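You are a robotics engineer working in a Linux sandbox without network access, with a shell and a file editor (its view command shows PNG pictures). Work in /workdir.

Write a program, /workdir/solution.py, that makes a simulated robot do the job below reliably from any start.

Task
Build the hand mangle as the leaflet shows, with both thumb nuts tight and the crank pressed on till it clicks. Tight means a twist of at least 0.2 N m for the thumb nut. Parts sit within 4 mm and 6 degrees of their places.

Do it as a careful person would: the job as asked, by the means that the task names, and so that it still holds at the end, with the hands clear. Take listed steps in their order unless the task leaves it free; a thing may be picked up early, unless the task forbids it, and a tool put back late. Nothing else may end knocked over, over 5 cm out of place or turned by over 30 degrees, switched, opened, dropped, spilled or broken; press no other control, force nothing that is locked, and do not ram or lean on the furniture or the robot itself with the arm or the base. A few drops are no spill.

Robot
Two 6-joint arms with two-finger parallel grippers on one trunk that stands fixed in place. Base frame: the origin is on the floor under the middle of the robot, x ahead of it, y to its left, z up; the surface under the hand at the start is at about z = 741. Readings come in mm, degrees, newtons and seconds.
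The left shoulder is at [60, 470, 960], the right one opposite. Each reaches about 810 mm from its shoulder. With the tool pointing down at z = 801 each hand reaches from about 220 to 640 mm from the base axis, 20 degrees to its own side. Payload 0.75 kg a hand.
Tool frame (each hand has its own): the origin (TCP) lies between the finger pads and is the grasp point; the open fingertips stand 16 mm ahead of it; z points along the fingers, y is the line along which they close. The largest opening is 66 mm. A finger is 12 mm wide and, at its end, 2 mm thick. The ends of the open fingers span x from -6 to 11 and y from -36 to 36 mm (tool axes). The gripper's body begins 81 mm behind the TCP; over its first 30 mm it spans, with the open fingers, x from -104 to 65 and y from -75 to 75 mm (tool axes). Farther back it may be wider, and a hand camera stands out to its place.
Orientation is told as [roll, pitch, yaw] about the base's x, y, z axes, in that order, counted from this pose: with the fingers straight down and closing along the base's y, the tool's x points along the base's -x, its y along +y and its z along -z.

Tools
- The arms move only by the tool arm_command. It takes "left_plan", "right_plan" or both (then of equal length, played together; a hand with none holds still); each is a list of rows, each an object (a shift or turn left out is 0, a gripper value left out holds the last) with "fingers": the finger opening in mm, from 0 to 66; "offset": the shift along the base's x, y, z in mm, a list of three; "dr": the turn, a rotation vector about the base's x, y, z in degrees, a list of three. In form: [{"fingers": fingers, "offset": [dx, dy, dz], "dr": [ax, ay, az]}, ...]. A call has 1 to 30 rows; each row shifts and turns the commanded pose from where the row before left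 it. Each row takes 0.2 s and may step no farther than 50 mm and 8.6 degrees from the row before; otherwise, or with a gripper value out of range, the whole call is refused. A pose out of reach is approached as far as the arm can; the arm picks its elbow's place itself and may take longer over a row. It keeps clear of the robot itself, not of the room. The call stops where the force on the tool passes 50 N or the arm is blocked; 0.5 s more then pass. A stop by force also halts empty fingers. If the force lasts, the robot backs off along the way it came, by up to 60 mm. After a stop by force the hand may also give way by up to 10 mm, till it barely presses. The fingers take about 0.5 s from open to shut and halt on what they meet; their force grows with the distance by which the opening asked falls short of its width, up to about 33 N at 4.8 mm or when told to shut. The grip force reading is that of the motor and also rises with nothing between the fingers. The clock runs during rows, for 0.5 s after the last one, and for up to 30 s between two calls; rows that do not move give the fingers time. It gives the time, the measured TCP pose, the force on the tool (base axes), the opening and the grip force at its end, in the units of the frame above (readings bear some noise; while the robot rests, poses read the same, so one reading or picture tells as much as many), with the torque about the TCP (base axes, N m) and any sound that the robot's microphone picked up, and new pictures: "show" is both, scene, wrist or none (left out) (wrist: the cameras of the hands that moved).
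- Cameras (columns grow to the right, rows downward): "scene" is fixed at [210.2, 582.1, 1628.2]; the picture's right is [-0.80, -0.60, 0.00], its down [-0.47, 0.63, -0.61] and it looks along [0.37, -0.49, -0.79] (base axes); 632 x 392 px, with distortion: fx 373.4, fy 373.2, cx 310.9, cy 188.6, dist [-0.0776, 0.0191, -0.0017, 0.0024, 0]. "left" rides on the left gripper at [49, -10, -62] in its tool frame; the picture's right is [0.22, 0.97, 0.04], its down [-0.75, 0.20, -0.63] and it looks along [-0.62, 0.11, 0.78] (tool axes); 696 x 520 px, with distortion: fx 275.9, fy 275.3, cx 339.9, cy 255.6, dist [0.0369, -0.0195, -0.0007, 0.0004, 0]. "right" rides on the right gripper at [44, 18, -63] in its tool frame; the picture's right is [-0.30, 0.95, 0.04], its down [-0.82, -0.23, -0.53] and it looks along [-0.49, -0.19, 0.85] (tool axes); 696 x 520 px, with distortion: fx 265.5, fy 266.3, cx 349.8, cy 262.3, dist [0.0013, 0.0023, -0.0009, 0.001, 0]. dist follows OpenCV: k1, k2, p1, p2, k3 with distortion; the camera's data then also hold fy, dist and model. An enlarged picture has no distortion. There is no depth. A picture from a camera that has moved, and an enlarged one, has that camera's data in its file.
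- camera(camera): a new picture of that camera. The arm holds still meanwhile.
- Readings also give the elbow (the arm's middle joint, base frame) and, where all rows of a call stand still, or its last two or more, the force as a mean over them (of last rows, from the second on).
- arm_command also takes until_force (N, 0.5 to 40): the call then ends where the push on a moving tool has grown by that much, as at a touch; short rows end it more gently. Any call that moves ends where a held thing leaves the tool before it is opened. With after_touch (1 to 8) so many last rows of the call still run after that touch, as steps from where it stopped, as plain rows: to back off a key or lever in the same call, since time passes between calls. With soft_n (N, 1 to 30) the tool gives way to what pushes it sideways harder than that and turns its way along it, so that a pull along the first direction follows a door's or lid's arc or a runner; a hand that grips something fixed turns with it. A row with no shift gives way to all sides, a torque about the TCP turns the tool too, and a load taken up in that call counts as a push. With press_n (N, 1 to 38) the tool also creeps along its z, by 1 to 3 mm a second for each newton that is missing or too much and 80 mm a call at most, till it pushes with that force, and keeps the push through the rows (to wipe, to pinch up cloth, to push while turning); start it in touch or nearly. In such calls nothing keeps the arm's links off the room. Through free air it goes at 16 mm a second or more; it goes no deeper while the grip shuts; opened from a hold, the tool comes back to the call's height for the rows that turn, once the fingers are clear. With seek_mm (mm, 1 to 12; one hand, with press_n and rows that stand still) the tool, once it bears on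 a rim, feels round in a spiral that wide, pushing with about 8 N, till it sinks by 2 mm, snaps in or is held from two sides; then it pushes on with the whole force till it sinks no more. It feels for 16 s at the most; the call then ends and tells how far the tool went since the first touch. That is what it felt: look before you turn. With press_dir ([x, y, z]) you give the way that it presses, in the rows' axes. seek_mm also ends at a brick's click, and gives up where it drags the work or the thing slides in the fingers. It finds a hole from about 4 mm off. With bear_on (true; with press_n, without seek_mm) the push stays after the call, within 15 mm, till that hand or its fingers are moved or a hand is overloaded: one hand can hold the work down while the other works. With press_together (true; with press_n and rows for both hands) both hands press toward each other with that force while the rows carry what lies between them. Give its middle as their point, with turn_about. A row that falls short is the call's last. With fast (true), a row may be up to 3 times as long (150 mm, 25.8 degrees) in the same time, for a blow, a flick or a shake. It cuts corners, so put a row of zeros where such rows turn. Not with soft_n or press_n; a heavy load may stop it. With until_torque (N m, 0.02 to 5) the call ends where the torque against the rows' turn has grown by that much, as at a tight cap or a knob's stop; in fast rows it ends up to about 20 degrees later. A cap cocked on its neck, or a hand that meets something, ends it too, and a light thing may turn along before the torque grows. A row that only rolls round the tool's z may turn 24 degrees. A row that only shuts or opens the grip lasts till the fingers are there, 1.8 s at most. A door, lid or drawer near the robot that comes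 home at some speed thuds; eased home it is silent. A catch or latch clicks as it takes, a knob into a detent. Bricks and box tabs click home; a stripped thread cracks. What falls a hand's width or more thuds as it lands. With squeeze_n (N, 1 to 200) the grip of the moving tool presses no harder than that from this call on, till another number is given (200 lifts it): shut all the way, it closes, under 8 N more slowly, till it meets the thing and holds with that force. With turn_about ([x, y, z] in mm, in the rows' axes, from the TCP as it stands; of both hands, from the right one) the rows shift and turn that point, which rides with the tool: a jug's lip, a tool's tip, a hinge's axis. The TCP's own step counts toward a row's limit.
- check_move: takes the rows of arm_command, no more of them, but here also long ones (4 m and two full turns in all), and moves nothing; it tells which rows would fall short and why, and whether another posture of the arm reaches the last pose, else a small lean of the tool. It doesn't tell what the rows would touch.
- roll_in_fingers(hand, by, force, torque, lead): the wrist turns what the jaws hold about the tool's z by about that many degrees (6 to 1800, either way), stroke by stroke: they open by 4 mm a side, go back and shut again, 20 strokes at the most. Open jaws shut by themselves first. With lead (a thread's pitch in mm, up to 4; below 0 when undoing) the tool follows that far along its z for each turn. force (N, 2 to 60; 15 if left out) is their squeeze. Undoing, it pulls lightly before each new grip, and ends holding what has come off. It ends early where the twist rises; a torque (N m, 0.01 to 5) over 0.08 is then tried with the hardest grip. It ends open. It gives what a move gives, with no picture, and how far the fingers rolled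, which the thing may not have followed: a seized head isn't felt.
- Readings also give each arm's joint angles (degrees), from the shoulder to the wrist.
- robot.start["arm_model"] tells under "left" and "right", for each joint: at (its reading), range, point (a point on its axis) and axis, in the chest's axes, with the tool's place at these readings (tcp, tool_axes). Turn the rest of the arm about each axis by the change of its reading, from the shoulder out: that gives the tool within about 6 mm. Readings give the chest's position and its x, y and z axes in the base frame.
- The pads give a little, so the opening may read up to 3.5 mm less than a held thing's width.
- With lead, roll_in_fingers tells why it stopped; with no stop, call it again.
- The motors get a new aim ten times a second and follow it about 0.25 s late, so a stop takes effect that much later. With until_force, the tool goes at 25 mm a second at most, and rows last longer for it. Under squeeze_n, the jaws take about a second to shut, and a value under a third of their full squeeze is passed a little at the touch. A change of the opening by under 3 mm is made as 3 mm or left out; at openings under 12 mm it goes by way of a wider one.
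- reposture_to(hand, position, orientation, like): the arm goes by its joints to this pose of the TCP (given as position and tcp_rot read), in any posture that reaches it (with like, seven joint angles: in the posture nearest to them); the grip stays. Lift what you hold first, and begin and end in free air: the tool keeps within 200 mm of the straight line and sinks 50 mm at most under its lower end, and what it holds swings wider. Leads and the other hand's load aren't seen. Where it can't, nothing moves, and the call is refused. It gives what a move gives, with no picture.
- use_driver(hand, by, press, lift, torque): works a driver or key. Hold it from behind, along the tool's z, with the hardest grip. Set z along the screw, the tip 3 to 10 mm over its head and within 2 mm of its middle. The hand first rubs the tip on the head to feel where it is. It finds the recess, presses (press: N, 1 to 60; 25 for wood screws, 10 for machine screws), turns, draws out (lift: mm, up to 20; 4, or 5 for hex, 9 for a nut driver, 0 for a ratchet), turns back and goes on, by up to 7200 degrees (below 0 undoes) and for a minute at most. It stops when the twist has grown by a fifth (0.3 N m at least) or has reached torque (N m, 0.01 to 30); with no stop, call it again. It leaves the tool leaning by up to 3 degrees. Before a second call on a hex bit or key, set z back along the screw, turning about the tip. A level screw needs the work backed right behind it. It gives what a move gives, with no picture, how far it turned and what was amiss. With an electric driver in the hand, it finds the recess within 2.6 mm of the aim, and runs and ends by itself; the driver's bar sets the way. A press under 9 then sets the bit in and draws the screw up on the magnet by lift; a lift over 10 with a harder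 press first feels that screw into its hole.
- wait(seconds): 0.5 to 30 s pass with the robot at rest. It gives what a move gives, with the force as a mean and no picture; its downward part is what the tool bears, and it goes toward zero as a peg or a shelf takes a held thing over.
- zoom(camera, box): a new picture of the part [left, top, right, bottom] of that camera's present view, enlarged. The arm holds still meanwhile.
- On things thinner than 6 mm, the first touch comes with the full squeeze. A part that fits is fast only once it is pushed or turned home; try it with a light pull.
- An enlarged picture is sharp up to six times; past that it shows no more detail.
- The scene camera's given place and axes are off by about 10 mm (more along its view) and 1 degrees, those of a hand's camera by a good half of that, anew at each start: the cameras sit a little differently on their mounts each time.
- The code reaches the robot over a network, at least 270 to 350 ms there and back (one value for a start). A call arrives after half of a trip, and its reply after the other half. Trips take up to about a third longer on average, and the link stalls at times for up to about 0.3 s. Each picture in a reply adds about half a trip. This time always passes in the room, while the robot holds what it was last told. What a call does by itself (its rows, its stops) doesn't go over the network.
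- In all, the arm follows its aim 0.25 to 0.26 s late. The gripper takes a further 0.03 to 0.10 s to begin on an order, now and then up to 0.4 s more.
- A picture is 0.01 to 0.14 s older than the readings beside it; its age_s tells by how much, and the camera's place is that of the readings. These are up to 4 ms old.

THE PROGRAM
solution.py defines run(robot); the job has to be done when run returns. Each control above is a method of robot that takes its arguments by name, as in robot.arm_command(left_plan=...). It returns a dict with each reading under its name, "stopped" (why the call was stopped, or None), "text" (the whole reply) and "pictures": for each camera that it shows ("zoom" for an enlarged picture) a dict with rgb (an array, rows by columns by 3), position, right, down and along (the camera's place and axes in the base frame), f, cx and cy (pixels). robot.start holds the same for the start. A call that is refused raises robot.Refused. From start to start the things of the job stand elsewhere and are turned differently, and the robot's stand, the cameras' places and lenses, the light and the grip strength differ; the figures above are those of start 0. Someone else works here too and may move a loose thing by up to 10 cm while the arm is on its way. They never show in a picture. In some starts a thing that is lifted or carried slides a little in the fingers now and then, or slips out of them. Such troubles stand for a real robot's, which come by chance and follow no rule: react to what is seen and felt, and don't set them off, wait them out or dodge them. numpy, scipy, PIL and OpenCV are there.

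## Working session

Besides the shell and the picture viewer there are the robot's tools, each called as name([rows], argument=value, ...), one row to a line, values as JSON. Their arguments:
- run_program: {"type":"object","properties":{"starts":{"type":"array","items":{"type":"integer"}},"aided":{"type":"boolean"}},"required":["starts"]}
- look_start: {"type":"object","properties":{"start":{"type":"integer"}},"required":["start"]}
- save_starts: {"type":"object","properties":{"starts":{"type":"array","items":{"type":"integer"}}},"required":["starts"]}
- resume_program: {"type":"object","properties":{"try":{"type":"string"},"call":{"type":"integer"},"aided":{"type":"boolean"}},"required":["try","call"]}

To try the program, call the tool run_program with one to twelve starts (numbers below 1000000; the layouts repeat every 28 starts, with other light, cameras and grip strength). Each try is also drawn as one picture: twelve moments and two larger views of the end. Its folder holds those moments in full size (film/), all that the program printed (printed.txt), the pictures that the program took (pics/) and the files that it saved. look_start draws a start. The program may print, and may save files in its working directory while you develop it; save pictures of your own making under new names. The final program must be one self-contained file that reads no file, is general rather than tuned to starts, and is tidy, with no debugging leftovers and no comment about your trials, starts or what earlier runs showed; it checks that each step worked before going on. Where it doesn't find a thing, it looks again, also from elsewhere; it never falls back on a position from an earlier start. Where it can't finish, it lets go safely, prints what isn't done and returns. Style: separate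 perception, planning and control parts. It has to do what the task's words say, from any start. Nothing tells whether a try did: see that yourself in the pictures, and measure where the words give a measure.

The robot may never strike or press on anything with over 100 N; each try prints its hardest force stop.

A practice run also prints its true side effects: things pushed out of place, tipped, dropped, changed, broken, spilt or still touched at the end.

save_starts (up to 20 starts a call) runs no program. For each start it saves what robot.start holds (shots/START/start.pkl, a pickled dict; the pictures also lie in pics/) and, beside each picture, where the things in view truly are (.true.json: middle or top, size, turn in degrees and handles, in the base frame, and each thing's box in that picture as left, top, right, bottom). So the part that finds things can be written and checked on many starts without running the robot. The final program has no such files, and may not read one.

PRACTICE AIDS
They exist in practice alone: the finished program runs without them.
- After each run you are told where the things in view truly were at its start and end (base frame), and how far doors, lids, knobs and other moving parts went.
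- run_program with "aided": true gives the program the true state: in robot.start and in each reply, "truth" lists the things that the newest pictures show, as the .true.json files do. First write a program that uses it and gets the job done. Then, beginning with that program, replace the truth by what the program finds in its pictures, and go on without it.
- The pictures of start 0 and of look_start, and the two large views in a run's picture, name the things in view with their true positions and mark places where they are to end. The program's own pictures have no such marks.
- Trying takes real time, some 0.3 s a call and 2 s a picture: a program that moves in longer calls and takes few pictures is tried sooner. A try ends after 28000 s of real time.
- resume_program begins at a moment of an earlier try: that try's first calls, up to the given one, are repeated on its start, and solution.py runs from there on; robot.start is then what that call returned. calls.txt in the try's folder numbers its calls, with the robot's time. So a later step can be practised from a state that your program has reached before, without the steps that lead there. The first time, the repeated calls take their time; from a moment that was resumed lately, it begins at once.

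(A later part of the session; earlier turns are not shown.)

View /workdir/m.png

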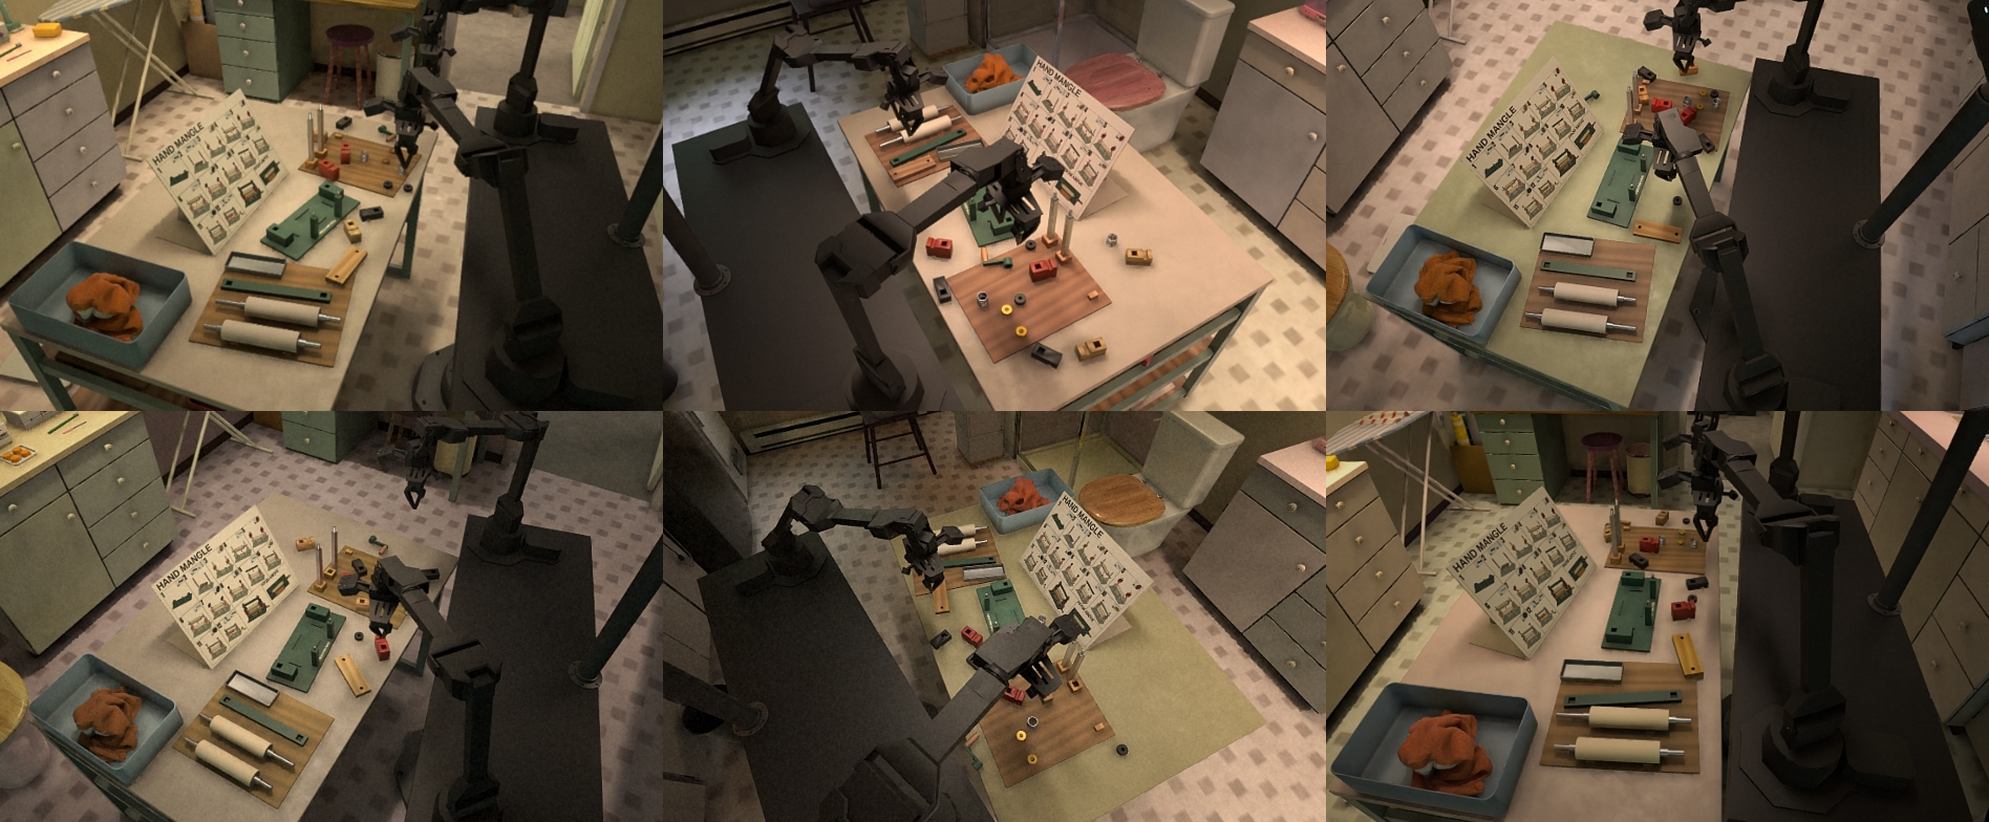

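```bash
cd /workdir && ls -la . src dev && cat src/a_geom.py
```

```text
.:
total 12324
drwxr-xr-x  8 agent agent    4096 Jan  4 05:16 .
drwxr-xr-x 22 root  root     4096 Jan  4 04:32 ..
drwxr-xr-x  2 agent agent    4096 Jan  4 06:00 dev
-rw-r--r--  1 agent agent 3645420 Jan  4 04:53 leaf.png
-rw-r--r--  1 agent agent 2410885 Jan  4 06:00 m.png
-rw-r--r--  1 agent agent 3219983 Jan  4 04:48 m1.png
-rw-r--r--  1 agent agent 3292589 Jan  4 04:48 m2.png
-rw-r--r--  1 agent agent     816 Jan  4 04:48 mont.py
drwxr-xr-x  2 agent agent    4096 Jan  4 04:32 pics
drwxr-xr-x 17 agent agent    4096 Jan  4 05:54 runs
drwxr-xr-x 22 agent agent    4096 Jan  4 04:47 shots
-rw-r--r--  1 agent agent    8172 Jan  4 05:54 solution.py
drwxr-xr-x  2 agent agent    4096 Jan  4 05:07 src
drwxr-xr-x  3 agent agent    4096 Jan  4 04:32 start0

dev:
total 112
drwxr-xr-x 2 agent agent 4096 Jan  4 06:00 .
drwxr-xr-x 8 agent agent 4096 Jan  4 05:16 ..
-rw-r--r-- 1 agent agent 2402 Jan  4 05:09 armfit.py
-rw-r--r-- 1 agent agent  817 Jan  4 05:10 armlib.py
-rw-r--r-- 1 agent agent 2609 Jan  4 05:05 ba0.py
-rw-r--r-- 1 agent agent 5883 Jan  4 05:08 base.pkl
-rw-r--r-- 1 agent agent 1264 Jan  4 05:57 crank.py
-rw-r--r-- 1 agent agent 1761 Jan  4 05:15 fing0.py
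-rw-r--r-- 1 agent agent 2109 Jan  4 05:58 fit2.py
-rw-r--r-- 1 agent agent 2244 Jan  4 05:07 fitbase.py
-rw-r--r-- 1 agent agent 3813 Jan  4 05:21 fitparts.py
-rw-r--r-- 1 agent agent  964 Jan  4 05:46 hand.py
-rw-r--r-- 1 agent agent 1294 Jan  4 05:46 hand2.py
-rw-r--r-- 1 agent agent 1414 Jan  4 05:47 hand3.py
-rw-r--r-- 1 agent agent  714 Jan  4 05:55 jit.py
-rw-r--r-- 1 agent agent  939 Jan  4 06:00 kp.py
-rw-r--r-- 1 agent agent 1325 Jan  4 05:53 lag.py
-rw-r--r-- 1 agent agent 3113 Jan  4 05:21 lib.py
-rw-r--r-- 1 agent agent 7361 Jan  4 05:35 mini.py
-rw-r--r-- 1 agent agent  891 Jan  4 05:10 plot.py
-rw-r--r-- 1 agent agent  352 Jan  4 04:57 show.py
-rw-r--r-- 1 agent agent  641 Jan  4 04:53 stitch.py
-rw-r--r-- 1 agent agent  653 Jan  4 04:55 t1.py
-rw-r--r-- 1 agent agent 1321 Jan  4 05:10 t2.py
-rw-r--r-- 1 agent agent  434 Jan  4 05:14 t3.py
-rw-r--r-- 1 agent agent  282 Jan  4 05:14 t4.py

src:
total 32
drwxr-xr-x 2 agent agent  4096 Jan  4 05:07 .
drwxr-xr-x 8 agent agent  4096 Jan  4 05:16 ..
-rw-r--r-- 1 agent agent  7432 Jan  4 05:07 a_geom.py
-rw-r--r-- 1 agent agent 12488 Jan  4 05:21 c_vision.py
import itertools
from dataclasses import dataclass, field
from functools import cached_property

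import cv2
import numpy as np
from scipy.spatial import ConvexHull
from scipy.spatial.transform import Rotation

# =============================================================================
# Geometry (mm and radians; a pose is a 4 x 4 matrix)
# =============================================================================

DEG = np.pi / 180
X, Y, Z = np.eye(3)
norm = np.linalg.norm


def unit(v):
    v = np.asarray(v, float)
    return v / np.maximum(norm(v, axis=-1, keepdims=True), 1e-12)


def wrap(angle, period=2 * np.pi):
    return (angle + period / 2) % period - period / 2


def pose(position=(0, 0, 0), rotation=None):
    T = np.eye(4)
    T[:3, 3] = position
    if rotation is not None:
        T[:3, :3] = rotation
    return T


def shift(x=0.0, y=0.0, z=0.0):
    return pose((x, y, z))


def rotation_matrix(vector):
    return cv2.Rodrigues(np.asarray(vector, float))[0]


def rotation_vector(matrix):
    return Rotation.from_matrix(matrix[:3, :3]).as_rotvec()


def turn(axis, angle, about=(0, 0, 0)):
    R = rotation_matrix(np.asarray(axis) * angle)
    return pose(about - R @ about, R)


def inverse(T):
    return pose(-T[:3, :3].T @ T[:3, 3], T[:3, :3].T)


def apply(T, points):
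    return np.asarray(points, float) @ T[:3, :3].T + T[:3, 3]


def upright(x, y, z, yaw=0.0):
    return shift(x, y, z) @ turn(Z, yaw)


def yaw_of(T):
    return np.arctan2(T[1, 0] - T[0, 1], T[0, 0] + T[1, 1])


def angle_between(a, b):
    return np.arccos(np.clip(unit(a) @ unit(b), -1, 1))


def moved(T, twist, pivot):
    """T after a shift twist[:3] and a turn twist[3:] about the pivot."""
    R = rotation_matrix(twist[3:])
    return pose(pivot - R @ pivot + twist[:3], R) @ T


def twist_between(A, B, pivot):
    """The twist about the pivot that moves pose A to pose B."""
    D = B @ inverse(A)
    return np.r_[apply(D, pivot) - pivot, rotation_vector(D)]


def blend(A, B, share):
    return moved(A, share * twist_between(A, B, A[:3, 3]), A[:3, 3])


def across(axis):
    """Two unit vectors at right angles to the axis and to each other."""
    u = unit(np.cross(axis, X if abs(axis[0]) < 0.7 else Y))
    return u, np.cross(axis, u)


def corners(low, high):
    return np.array(list(itertools.product(*zip(low, high))), float)


class Solid:
    """A convex body, kept as its vertices and its bounding planes."""

    def __init__(self, vertices, planes=None):
        self.vertices = np.asarray(vertices, float)
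        if planes is None:
            planes = np.unique(ConvexHull(self.vertices).equations.round(5), axis=0)
        self.planes = planes

    def placed(self, T):
        normals = self.planes[:, :3] @ T[:3, :3].T
        return Solid(apply(T, self.vertices), np.c_[normals, self.planes[:, 3] - normals @ T[:3, 3]])

    def distance(self, points):
        """A lower bound of each point's distance; below zero inside."""
        return (points @ self.planes[:, :3].T + self.planes[:, 3]).max(-1)

    def hides(self, points, eye, margin):
        """Which points lie behind the body, grown by the margin, as seen from the eye."""
        start = points @ self.planes[:, :3].T + self.planes[:, 3] - margin
        slope = (eye - points) @ self.planes[:, :3].T
        crossing = -start / np.where(np.abs(slope) < 1e-9, 1e-9, slope)
        enter = np.where(slope < 0, crossing, 0).max(1)
        leave = np.where(slope >= 0, crossing, 1).min(1)
        return np.maximum(enter, 0) < np.minimum(leave, 1)


class Shape:
    """A thing's convex bodies, and the edges that a picture of it shows."""

    SPACING = 0.8

    def __init__(self):
        self.solids, self.lines, self.rounds = [], [], []

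    def path(self, points, weight=1.0, closed=False):
        points = np.asarray(points, float)
        if closed:
            points = np.r_[points, points[:1]]
            self.lines.append((a, b, weight))
        return self

    def rectangle(self, centre, half_x, half_y, weight=1.0):
        steps = [(-half_x, -half_y, 0), (half_x, -half_y, 0), (half_x, half_y, 0), (-half_x, half_y, 0)]
        return self.path(np.add(centre, steps), weight, closed=True)

    def circle(self, centre, axis, radius, weight=1.0):
        u, v = across(axis)
        angles = np.arange(32)[:, None] * np.pi / 16
        return self.path(centre + radius * (np.cos(angles) * u + np.sin(angles) * v), weight, closed=True)

    def body(self, vertices):
        self.solids.append(Solid(vertices))
        return self

    def block(self, low, high):
        return self.body(corners(low, high))

    def box(self, low, high, top=1.0, sides=1.0, foot=1.0):
        middle, half = np.add(low, high) / 2, np.subtract(high, low) / 2
        self.rectangle(middle + half * Z, half[0], half[1], top)
        self.rectangle(middle - half * Z, half[0], half[1], foot)
        for x, y in itertools.product(*zip(low[:2], high[:2])):
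            self.path([(x, y, low[2]), (x, y, high[2])], sides)
        return self.block(low, high)

    def rod(self, a, b, radius, end_radius=None, sides=1.0, ends=(1.0, 1.0), solid=True):
        a, b = np.asarray(a, float), np.asarray(b, float)
        radii = (radius, radius if end_radius is None else end_radius)
        axis = unit(b - a)
        self.rounds.append((a, b, *radii, sides))
        for centre, r, weight in zip((a, b), radii, ends):
            self.circle(centre, axis, r, weight)
        if solid:
            u, v = across(axis)
            angles = np.arange(12)[:, None] * np.pi / 6
            rim = np.cos(angles) * u + np.sin(angles) * v
            self.body(np.r_[a + radii[0] * rim, b + radii[1] * rim])
        return self

    @classmethod
    def _sample(cls, lines):
        rows = [np.zeros((0, 7))]
        for a, b, weight in lines:
            if weight > 0:
                n = max(1, round(norm(b - a) / cls.SPACING))
                share = (np.arange(n)[:, None] + 0.5) / n
                rows.append(np.c_[a + share * (b - a), np.tile(np.r_[unit(b - a), weight], (n, 1))])
        return np.concatenate(rows)

    @cached_property
    def _fixed_samples(self):
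        return self._sample(self.lines)

    @cached_property
    def vertices(self):
        return np.concatenate([solid.vertices for solid in self.solids])

    @cached_property
    def middle(self):
        return (self.vertices.min(0) + self.vertices.max(0)) / 2

    @cached_property
    def radius(self):
        return norm(self.vertices - self.middle, axis=1).max()

    def edges(self, eye):
        """Rows of point, direction and weight, with the outlines of round bodies as seen from the eye."""
        outlines = []
        for a, b, radius_a, radius_b, weight in self.rounds:
            axis = unit(b - a)
            toward = eye - a - (eye - a) @ axis * axis
            cosine = (radius_a + (radius_b - radius_a) * ((eye - a) @ axis) / norm(b - a)) / max(norm(toward), 1e-6)
            if abs(cosine) < 0.95:
                for side in (-1, 1):
                    out = cosine * unit(toward) + side * np.sqrt(1 - cosine ** 2) * np.cross(axis, unit(toward))
                    outlines.append((a + radius_a * out, b + radius_b * out, weight))
        return np.r_[self._fixed_samples, self._sample(outlines)]

    def placed(self, T):
        return [solid.placed(T) for solid in self.solids]
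```

```bash
cd /workdir && cat src/c_vision.py dev/mini.py dev/armlib.py
```

```text
# =============================================================================
# Perception: fitting shapes to the edges in pictures
# =============================================================================

class Picture:
    """A picture without distortion, and the pose of the camera that took it."""

    BINS = 8
    DARK = 24

    def __init__(self, data, camera, screens=()):
        self.focal = np.array([data['f'], data.get('fy', data['f'])], float)
        self.centre = np.array([data['cx'], data['cy']], float)
        self.rgb = np.ascontiguousarray(data['rgb'])
        self.size = np.array(self.rgb.shape[1::-1])
        self.border = 3
        if np.any(data.get('dist', 0)):
            K = np.array([[self.focal[0], 0, self.centre[0]], [0, self.focal[1], self.centre[1]], [0, 0, 1]])
            maps = cv2.initUndistortRectifyMap(K, np.array(data['dist'], float), None, K, tuple(self.size), cv2.CV_32FC1)
            self.rgb = cv2.remap(self.rgb, *maps, cv2.INTER_CUBIC, borderMode=cv2.BORDER_REPLICATE)
            self.border = 10
        self.camera = camera
        self.screens = list(screens)
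        self._responses = {}

    @property
    def eye(self):
        return self.camera[:3, 3]

    def local(self, points):
        return (np.asarray(points, float) - self.eye) @ self.camera[:3, :3]

    def pixels(self, points):
        local = self.local(points)
        return local[..., :2] / np.maximum(local[..., 2:], 1.0) * self.focal + self.centre

    def scale(self, point):
        """Pixels per mm at a point."""
        return self.focal[0] / max(self.local(point)[2], 20.0)

    def rays(self, pixels):
        plane = (np.asarray(pixels, float) - self.centre) / self.focal
        return np.concatenate([plane, np.ones_like(plane[..., :1])], -1) @ self.camera[:3, :3].T

    def on_level(self, pixels, z):
        rays = self.rays(pixels)
        return self.eye + rays * (z - self.eye[2]) / np.minimum(rays[..., 2:], -1e-3)

    def shows(self, points, screens=()):
        """Which points lie in the picture, behind neither the given solids nor the camera's own hand."""
        points = np.asarray(points, float)
        pixels = self.pixels(points)
        seen = (self.local(points)[:, 2] > 10) & np.all((pixels > self.border) & (pixels < self.size - self.border), 1)
        for solid in screens:
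            seen[seen] = ~solid.hides(points[seen], self.eye, -0.25)
        local = self.local(points)
        for solid in self.screens:
            seen[seen] = ~solid.hides(local[seen], np.zeros(3), 0.0)
        return seen

    def sample(self, image, pixels):
        pixels = np.asarray(pixels, np.float32)
        flat = pixels.reshape(-1, 2)
        padded = np.pad(flat, ((0, -len(flat) % 512 or 512), (0, 0))).reshape(-1, 512, 2)
        values = cv2.remap(image, padded, None, cv2.INTER_LINEAR, borderMode=cv2.BORDER_REPLICATE)
        return values.reshape(-1, *image.shape[2:])[:len(flat)].reshape(*pixels.shape[:-1], *image.shape[2:])

    @cached_property
    def smooth(self):
        return cv2.GaussianBlur(self.rgb.astype(np.float32), (0, 0), 0.7)

    @cached_property
    def _gradient(self):
        smooth = cv2.GaussianBlur(np.log(self.smooth + self.DARK), (0, 0), 0.7)
        gx, gy = (cv2.Sobel(smooth, cv2.CV_32F, *order, scale=1 / 8) for order in ((1, 0), (0, 1)))
        xx, xy, yy = (cv2.GaussianBlur((a * b).sum(2), (0, 0), 0.8) for a, b in ((gx, gx), (gx, gy), (gy, gy)))
        return np.sqrt(np.hypot(xx - yy, 2 * xy)), 0.5 * np.arctan2(2 * xy, xx - yy)

    @cached_property
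    def faint(self):
        """The gradient at which an edge counts half."""
        return max(0.025, 4.0 * float(np.percentile(self._gradient[0][::3, ::3], 35)))

    def response(self, spread):
        """For each direction of an edge's normal, how strong such an edge is within the spread of each pixel."""
        if spread not in self._responses:
            strength, direction = self._gradient
            around = cv2.GaussianBlur(strength, (0, 0), 4.0)
            strength = strength ** 2 / (strength ** 2 + self.faint ** 2 + (0.8 * around) ** 2)
            disc = cv2.getStructuringElement(cv2.MORPH_ELLIPSE, (spread | 1, spread | 1))
            layers = [strength * np.cos(direction - k * np.pi / self.BINS) ** 8 for k in range(self.BINS)]
            self._responses[spread] = np.stack([cv2.GaussianBlur(cv2.dilate(layer.astype(np.float32), disc), (0, 0), spread / 2)
                                                for layer in layers])
        return self._responses[spread]


class Outline:
    """The edge points of a placed shape that one picture should show."""

    def __init__(self, picture, shape, T, screens=(), most=500):
        self.picture = picture
        rows = shape.edges(apply(inverse(T), picture.eye))
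        points, along = apply(T, rows[:, :3]), rows[:, 3:6] @ T[:3, :3].T
        step = picture.pixels(points + along * shape.SPACING) - picture.pixels(points)
        length = np.minimum(norm(step, axis=1), 8.0) * picture.shows(points)
        pitch = max(2.5, length.sum() / (2 * most))
        keep = np.flatnonzero(np.diff(np.floor(np.cumsum(length) / pitch), prepend=0) > 0)
        keep = keep[picture.shows(points[keep], [*shape.placed(T), *screens])]
        self.pitch = pitch
        self.points, self.weights = points[keep], rows[keep, 6]
        self.tangents = unit(step[keep])
        self.normals = self.tangents[:, ::-1] * (1, -1)
        self.pixels = picture.pixels(self.points)

    def __len__(self):
        return len(self.points)

    def jacobian(self, pivot):
        """How far each edge point moves along its normal, in pixels, for a twist about the pivot."""
        local = self.picture.local(self.points)
        pull = self.normals * self.picture.focal / local[:, 2:]
        pull = np.c_[pull, -(pull * local[:, :2]).sum(1) / local[:, 2]] @ self.picture.camera[:3, :3].T
        return np.c_[pull, np.cross(self.points - pivot, pull)]

    def match(self, twists, pivot, spread):
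        """For each twist, the summed edge strength under the moved outline."""
        picture = self.picture
        turns = Rotation.from_rotvec(twists[:, 3:]).as_matrix().astype(np.float32)
        points = (self.points - pivot).astype(np.float32) @ turns.transpose(0, 2, 1) + (pivot + twists[:, None, :3])
        pixels = np.clip(np.rint(picture.pixels(points)).astype(int), 0, picture.size - 1)
        bins = np.rint(np.arctan2(self.normals[:, 1], self.normals[:, 0]) * picture.BINS / np.pi).astype(int) % picture.BINS
        return picture.response(spread)[bins, pixels[..., 1], pixels[..., 0]] @ self.weights

    def nearby_edges(self, reach):
        """Offsets and strengths of the edges that cross each point's normal within reach pixels."""
        steps = np.arange(-reach - 2, reach + 3)
        lanes = np.linspace(-0.5, 0.5, 3) * min(max(self.pitch, 3.0), 5.0)
        spots = (self.pixels[:, None, None] + self.normals[:, None, None] * steps[:, None, None]
                 + self.tangents[:, None, None] * lanes[:, None])
        profile = self.picture.sample(self.picture.smooth, spots).mean(2)
        change = (profile[:, 2:] - profile[:, :-2]) / 2
        slope = norm(change, axis=2)
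        before, here, after = slope[:, :-2], slope[:, 1:-1], slope[:, 2:]
        peak = (here > before) & (here >= after)
        offsets = steps[2:-2] + np.where(peak, 0.5 * (after - before) / np.maximum(2 * here - before - after, 1e-9), 0)
        contrast = norm(change[:, 1:-1] / (profile[:, 2:-2] + self.picture.DARK), axis=2)
        return offsets, peak * contrast ** 2 / (contrast ** 2 + self.picture.faint ** 2)


@dataclass
class Fit:
    """A pose found in pictures: match is the share of its outline that they bear out."""
    pose: np.ndarray
    match: float
    count: int
    pivot: np.ndarray
    information: np.ndarray
    covariance: np.ndarray

    def doubt(self, point):
        """The standard error of a point's position."""
        lever = np.c_[np.eye(3), np.cross(np.eye(3), point - self.pivot).T]
        return np.sqrt(max(np.linalg.eigvalsh(lever @ self.covariance @ lever.T)[-1], 0.0))


def freedom(pivot, shifts=(0, 0, 0), turns=(0, 0, 0), about=None, axes=None):
    """Columns of twists about the pivot, each one standard error large; the turns are about another point if given."""
    axes = np.eye(3) if axes is None else axes[:3, :3]
    lever = np.zeros(3) if about is None else pivot - about
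    columns = [np.r_[size * axis, 0, 0, 0] for size, axis in zip(np.broadcast_to(shifts, 3), axes.T)]
    columns += [size * DEG * np.r_[np.cross(axis, lever), axis] for size, axis in zip(np.broadcast_to(turns, 3), axes.T)]
    return np.array(columns).T


def search_pose(pictures, shape, T, pivot, basis, screens=(), keep=3):
    """The few best poses within the basis' freedom, by an annealed random search on blurred edges."""
    outlines = [outline for outline in (Outline(p, shape, T, screens, 160) for p in pictures) if len(outline)]
    if not outlines:
        return [T]
    rng = np.random.default_rng(0)
    jacobian = np.concatenate([outline.jacobian(pivot) for outline in outlines]) @ basis
    _, gains, directions = np.linalg.svd(jacobian / np.sqrt(len(jacobian)), full_matrices=False)
    basis = basis @ directions.T
    total = sum(outline.weights.sum() for outline in outlines)
    cloud = rng.normal(size=(2500, len(gains))) * 1.2
    cloud[0] = 0
    for spread in [s for s in (17, 9, 5) if s < gains[0]] + [3, 3, 1]:
        score = sum(outline.match(cloud @ basis.T, pivot, spread) for outline in outlines) / total
        score -= 0.004 * (cloud ** 2).sum(1)
        order = list(np.argsort(-score)[:600])
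        leaders = []
        while order and len(leaders) < 24:
            leaders.append(cloud[order[0]])
            apart = norm((cloud[order] - leaders[-1]) * gains, axis=1) > 0.6 * spread + 1
            order = list(np.array(order)[apart])
        steps = np.minimum(0.35 * (spread + 1) / np.maximum(gains, 1e-6), 0.5)
        cloud = np.repeat(leaders, 50, 0)
        cloud = np.r_[leaders, cloud + rng.normal(size=cloud.shape) * steps * rng.uniform(0.3, 1.2, (len(cloud), 1))]
    return [moved(T, basis @ leader, pivot) for leader in leaders[:keep]]


def refine_pose(pictures, shape, T, expected, pivot, basis, screens=(), reaches=(6, 3)):
    """Robust least squares on the nearest edges, drawn toward the expected pose as the basis allows."""
    state = np.linalg.lstsq(basis, twist_between(expected, T, pivot), rcond=1e-6)[0]
    information, match, count = np.zeros((6, 6)), 0.0, 0
    for reach in reaches:
        T = moved(expected, basis @ state, pivot)
        outlines = [outline for outline in (Outline(p, shape, T, screens) for p in pictures) if len(outline)]
        if not outlines:
            break
        offsets, strengths = (np.concatenate(part) for part in zip(*(o.nearby_edges(reach) for o in outlines)))
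        full = np.concatenate([o.jacobian(pivot) for o in outlines])
        weights = np.concatenate([o.weights for o in outlines])
        noise = np.hypot(0.5, 0.12 * norm(full[:, :3], axis=1))
        worth = np.concatenate([np.full(len(o), min(1.0, o.pitch / 25)) for o in outlines]) / noise ** 2
        jacobian, step, count = full @ basis, np.zeros(len(state)), len(full)
        for width in np.geomspace(reach / 2, reach / 4, 7):
            error = offsets - (jacobian @ step)[:, None]
            likely = strengths * np.exp(-0.5 * (error / np.hypot(width, noise)[:, None]) ** 2)
            best = (np.arange(count), likely.argmax(1))
            trust = likely[best] * weights * worth
            system = jacobian.T @ (jacobian * trust[:, None]) + np.eye(len(state))
            step = np.linalg.solve(system, jacobian.T @ (trust * offsets[best]) - state)
        state = state + step
        information = full.T @ (full * trust[:, None])
        match = likely[best] @ weights / weights.sum()
    covariance = basis @ np.linalg.inv(basis.T @ information @ basis + np.eye(len(state))) @ basis.T
    return Fit(moved(expected, basis @ state, pivot), match, count, pivot, information, covariance)


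def fit_pose(pictures, shape, expected, pivot, basis, screens=()):
    """The best fit of a shape near its expected pose."""
    starts = search_pose(pictures, shape, expected, pivot, basis, screens)
    fits = [refine_pose(pictures, shape, T, expected, pivot, basis, screens) for T in starts]
    return max(fits, key=lambda fit: fit.match)
import numpy as np, pickle
from scipy.spatial.transform import Rotation as Rot
R0=np.diag([-1.,1,-1])
def rpy2R(a): return Rot.from_euler('xyz',a,degrees=True).as_matrix()@R0
def R2rpy(R): return Rot.from_matrix(R@R0).as_euler('xyz',degrees=True)
class Bot:
    def __init__(s,robot):
        s.r=robot; s.last=dict(robot.start)
    def upd(s,r):
        s.last.update(r); return r
    def pos(s,h): return np.array(s.last[h+'_position'])
    def R(s,h): return rpy2R(s.last[h+'_tcp_rot'])
    def goto(s,h,p,rpy,step=40,fingers=None,**kw):
        d=np.array(p)-s.pos(h); rv=Rot.from_matrix(rpy2R(rpy)@s.R(h).T).as_rotvec(degrees=True)
        n=int(max(1,np.ceil(np.linalg.norm(d)/step),np.ceil(np.linalg.norm(rv)/8)))
        row={'offset':list(map(float,d/n)),'dr':list(map(float,rv/n))}
        if fingers is not None: row['fingers']=fingers
        r=s.upd(s.r.arm_command(**{h+'_plan':[row]*n},**kw))
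        print('goto',h,p,rpy,'->',r[h+'_position'],r[h+'_tcp_rot'],r[h+'_ft_force'],r['stopped'],r['time_s'])
        return r
def proj(c,P):
    d=np.asarray(P,float)-c['position']
    x=d@c['right']/(d@c['along']);y=d@c['down']/(d@c['along'])
    return np.array([c['f']*x+c['cx'],c['f']*y+c['cy']]).T
def rx(a): c,s=np.cos(a),np.sin(a); return np.array([[1,0,0],[0,c,-s],[0,s,c]])
def ry(a): c,s=np.cos(a),np.sin(a); return np.array([[c,0,s],[0,1,0],[-s,0,c]])
def rz(a): c,s=np.cos(a),np.sin(a); return np.array([[c,-s,0],[s,c,0],[0,0,1]])
SH={'left':np.array([60.,470,960]),'right':np.array([60.,-470,960])}
SG={'left':np.array([-1,1,1,-1,1,-1]),'right':np.ones(6)}
LIM=np.radians([[-175,175],[-104,70],[2,178],[-175,175],[-105,126],[-175,175]])
def fk(h,q):
    q=np.asarray(q)*SG[h]
    R=rz(q[0])@ry(q[1]); p=SH[h]+R@[59.5,0,300]
    R=R@ry(q[2]); p=p+R@[0,0,300]
    R=R@rz(q[3])@ry(q[4])@rz(q[5]); return p+R@[0,0,199.75],R
def ik(h,p,R,flip=False):
    w=np.asarray(p)-R[:,2]*199.75-SH[h]
    q0=np.arctan2(w[1],w[0]); r=np.hypot(w[0],w[1]); d=np.hypot(r,w[2]); L=np.hypot(59.5,300); a=np.arctan2(59.5,300)
    c=(d*d-L*L-9e4)/(600*L)
    if abs(c)>1: return None
    e=np.arccos(c); q1=np.arctan2(r,w[2])-np.arctan2(300*np.sin(e),L+300*np.cos(e))-a; q2=e+a
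    M=(rz(q0)@ry(q1+q2)).T@R
    q4=np.arccos(np.clip(M[2,2],-1,1)); q3=np.arctan2(M[1,2],M[0,2]); q5=np.arctan2(M[2,1],-M[2,0])
    if flip: q4=-q4;q3+=np.pi;q5+=np.pi
    q=np.array([q0,q1,q2,q3,q4,q5]); q=(q+np.pi)%(2*np.pi)-np.pi
    return q*SG[h]
def tool(az,tilt,roll=0):
    """fingers lean from straight down by tilt toward azimuth az"""
    return rz(np.radians(az))@ry(-np.radians(tilt))@R0@rz(np.radians(roll))
def qof(r,h): return np.radians(np.delete(r[h+'_joint angles'],2))
def pix(c,P):
    d=np.asarray(P,float)-c['position']
    x=d@c['right']/(d@c['along']);y=d@c['down']/(d@c['along'])
    if 'dist' in c:
        k1,k2,p1,p2,k3=c['dist'];r2=x*x+y*y;g=1+k1*r2+k2*r2*r2
        x,y=x*g+2*p1*x*y+p2*(r2+2*x*x),y*g+p1*(r2+2*y*y)+2*p2*x*y
    return np.array([c['f']*x+c['cx'],c.get('fy',c['f'])*y+c['cy']]).T
class Bot2(Bot):
    def __init__(s,robot):
        Bot.__init__(s,robot); s.cmd={h:(s.pos(h),s.R(h)) for h in SH}; s.log=[]; s.pics=[]
    def rows(s,h,poses,fingers=None):
        out=[];p0,Ra=s.cmd[h]
        for p,R in poses:
            row={'offset':list(map(float,p-p0)),'dr':list(map(float,Rot.from_matrix(R@Ra.T).as_rotvec(degrees=True)))}
            if fingers is not None: row['fingers']=fingers
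            out.append(row);p0,Ra=p,R
        s.cmd[h]=(p0,Ra);return out
    def send(s,h,poses,fingers=None,**kw):
        rows=s.rows(h,poses,fingers)
        for i in range(0,len(rows),30):
            r=s.upd(s.r.arm_command(**{h+'_plan':rows[i:i+30]},**kw))
        s.log.append((h,s.cmd[h],{k:v for k,v in r.items() if k!='pictures'}))
        extra=[l for l in r['text'].split('\n') if not l.startswith(('left_','right_','time_s','chest')) and 'allow a turn' not in l]
        if extra or r['stopped']: print('  >>',r['stopped'],extra)
        return r
    def jmove(s,h,p,R,fingers=None,**kw):
        qa=ik(h,*s.cmd[h]);qb=ik(h,p,R)
        assert qb is not None,(h,p)
        for n in range(1,200):
            poses=[fk(h,qa+(qb-qa)*k/n) for k in range(n+1)]
            if all(np.linalg.norm(a[0]-b[0])<45 and Rot.from_matrix(a[1]@b[1].T).magnitude()<np.radians(8.3) for a,b in zip(poses,poses[1:])): break
        return s.send(h,poses[1:],fingers,**kw)
    def line(s,h,p,R=None,step=30,fingers=None,**kw):
        p0,Ra=s.cmd[h];R=Ra if R is None else R;p=np.asarray(p,float)
        rv=Rot.from_matrix(R@Ra.T).as_rotvec()
        n=int(max(1,np.ceil(np.linalg.norm(p-p0)/step),np.ceil(np.degrees(np.linalg.norm(rv))/8)))
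        return s.send(h,[(p0+(p-p0)*k/n,Rot.from_rotvec(rv*k/n).as_matrix()@Ra) for k in range(1,n+1)],fingers,**kw)
    def err(s,h):
        return np.round(s.pos(h)-s.cmd[h][0],1),np.round(np.degrees(ik(h,s.pos(h),s.R(h))-ik(h,*s.cmd[h])),2)
    def shot(s,h,tag=''):
        r=s.upd(s.r.camera(camera=h)); c=r['pictures'][h]; s.pics.append((tag,h,c,{k:v for k,v in s.last.items() if k!='pictures'})); return c
    def zoom(s,h,c,P,half,tag=''):
        u=pix(c,P);w=max(58,half*c['f']/((np.asarray(P)-c['position'])@c['along']))
        H,W=c['rgb'].shape[:2];w=min(w,W/2-1);hh=w*H/W
        u=np.clip(u,[w,hh],[W-w,H-hh])
        r=s.upd(s.r.zoom(camera=h,box=[int(u[0]-w),int(u[1]-hh),int(u[0]+w),int(u[1]+hh)])); z=r['pictures']['zoom']
        s.pics.append((tag,h,z,{k:v for k,v in s.last.items() if k!='pictures'})); return z
    def save(s):
        pickle.dump(dict(log=s.log,pics=s.pics),open('data.pkl','wb'))
def radial(h,p,tilt,roll=0):
    d=np.asarray(p)-SH[h]; return tool(np.degrees(np.arctan2(d[1],d[0])),tilt,roll)
OFF={'right':np.radians([.52,.98,-.65,-2.3,.85,1.21]),'left':np.radians([-2.2,-.5,.16,5.1,1.46,-2.25])}
def ok(q): return q is not None and q[2]>np.radians(24) and q[1]<1.17 and abs(q[4])>0.25 and abs(q[3])<2.2 and q[4]<2.1 and abs(q[5])<2.9 and q[2]<2.9
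def readpose(h,p,R):
    q=ik(h,p,R)
    return None if not ok(q) else fk(h,q-OFF[h])
def viewpose(h,P,dist,az,el):
    # target seen along the tool's z turned by 8 degrees; el: degrees from straight down
    R=tool(az,el-12);d=rz(np.radians(az))@ry(-np.radians(el))@[0,0,-1]
    return readpose(h,np.array(P)-d*dist-R@[46,0,-62],R)
def survey(b,h,P,dist,half,views,tag):
    for az,el in views:
        v=viewpose(h,P,dist,az,el)
        if v is None: print('no view',tag,az,el);continue
        b.jmove(h,*v);c=dict(b.shot(h,tag))
        q=ik(h,b.pos(h),b.R(h));p1,R1=fk(h,q);p2,R2=fk(h,q+OFF[h]);M=R2@R1.T
        c['position']=p2+M@(c['position']-p1)
        for k in('right','down','along'): c[k]=M@c[k]
        b.zoom(h,c,P,half,tag+'z')
def gotrue(b,h,p,R,joint=False,fix=1,**kw):
    p,R=readpose(h,np.array(p,float),R)
    if joint: r=b.jmove(h,p,R,**kw)
    else:
        e=b.cmd[h][0]-b.pos(h)
        r=b.line(h,p+[0,0,e[2]],R,**kw)
    for k in range(fix):
        r=b.line(h,b.cmd[h][0]+p-b.pos(h),R@b.R(h).T@b.cmd[h][1])
    print('true',h,np.round(b.pos(h)-p,1),r[h+'_ft_force'],r[h+'_gripper_width'],r[h+'_grasp_force'],r['time_s'])
    return r
def grip(b,h,w,n=1,**kw):
    r=b.send(h,[b.cmd[h]]*n,w,**kw);print('grip',h,w,r[h+'_gripper_width'],r[h+'_grasp_force'],r[h+'_ft_force'],r['time_s']);return r
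def truth(b,name):
    for t in b.last.get('truth',[]):
        if name in t['name']: print(t)
from lib import *
import mini
from scipy.optimize import least_squares
T0=upright(527,-15,741,-92*DEG)
def FK(h,q): p,R=mini.fk(h,q);return pose(p,R)
def chain(h,q):
    q=np.asarray(q)*mini.SG[h];R=mini.rz(q[0]);p=mini.SH[h];ax=[R[:,2]];pt=[p]
    R=R@mini.ry(q[1]);ax.append(R[:,1]);pt.append(p);p=p+R@[59.5,0,300]
    R=R@mini.ry(q[2]);ax.append(R[:,1]);pt.append(p);ax.append(R[:,2]);p=p+R@[0,0,300];pt.append(p)
    R=R@mini.rz(q[3])@mini.ry(q[4]);ax.append(R[:,1]);pt.append(p);ax.append(R[:,2]);pt.append(p)
    return np.array(ax)*mini.SG[h][:,None],np.array(pt),R@mini.rz(q[5])
def grav(h,q):
    ax,pt,R=chain(h,q);ms=[(.8,(pt[1]+pt[2])/2,1),(.7,pt[2]*.4+pt[4]*.6,2),(.7,pt[4]+R@[-10,0,85],5)]
    return np.array([sum(ax[j]@np.cross(c-pt[j],[0,0,-9.81*m]) for m,c,k in ms if k>=j)/1000 for j in range(6)])
```

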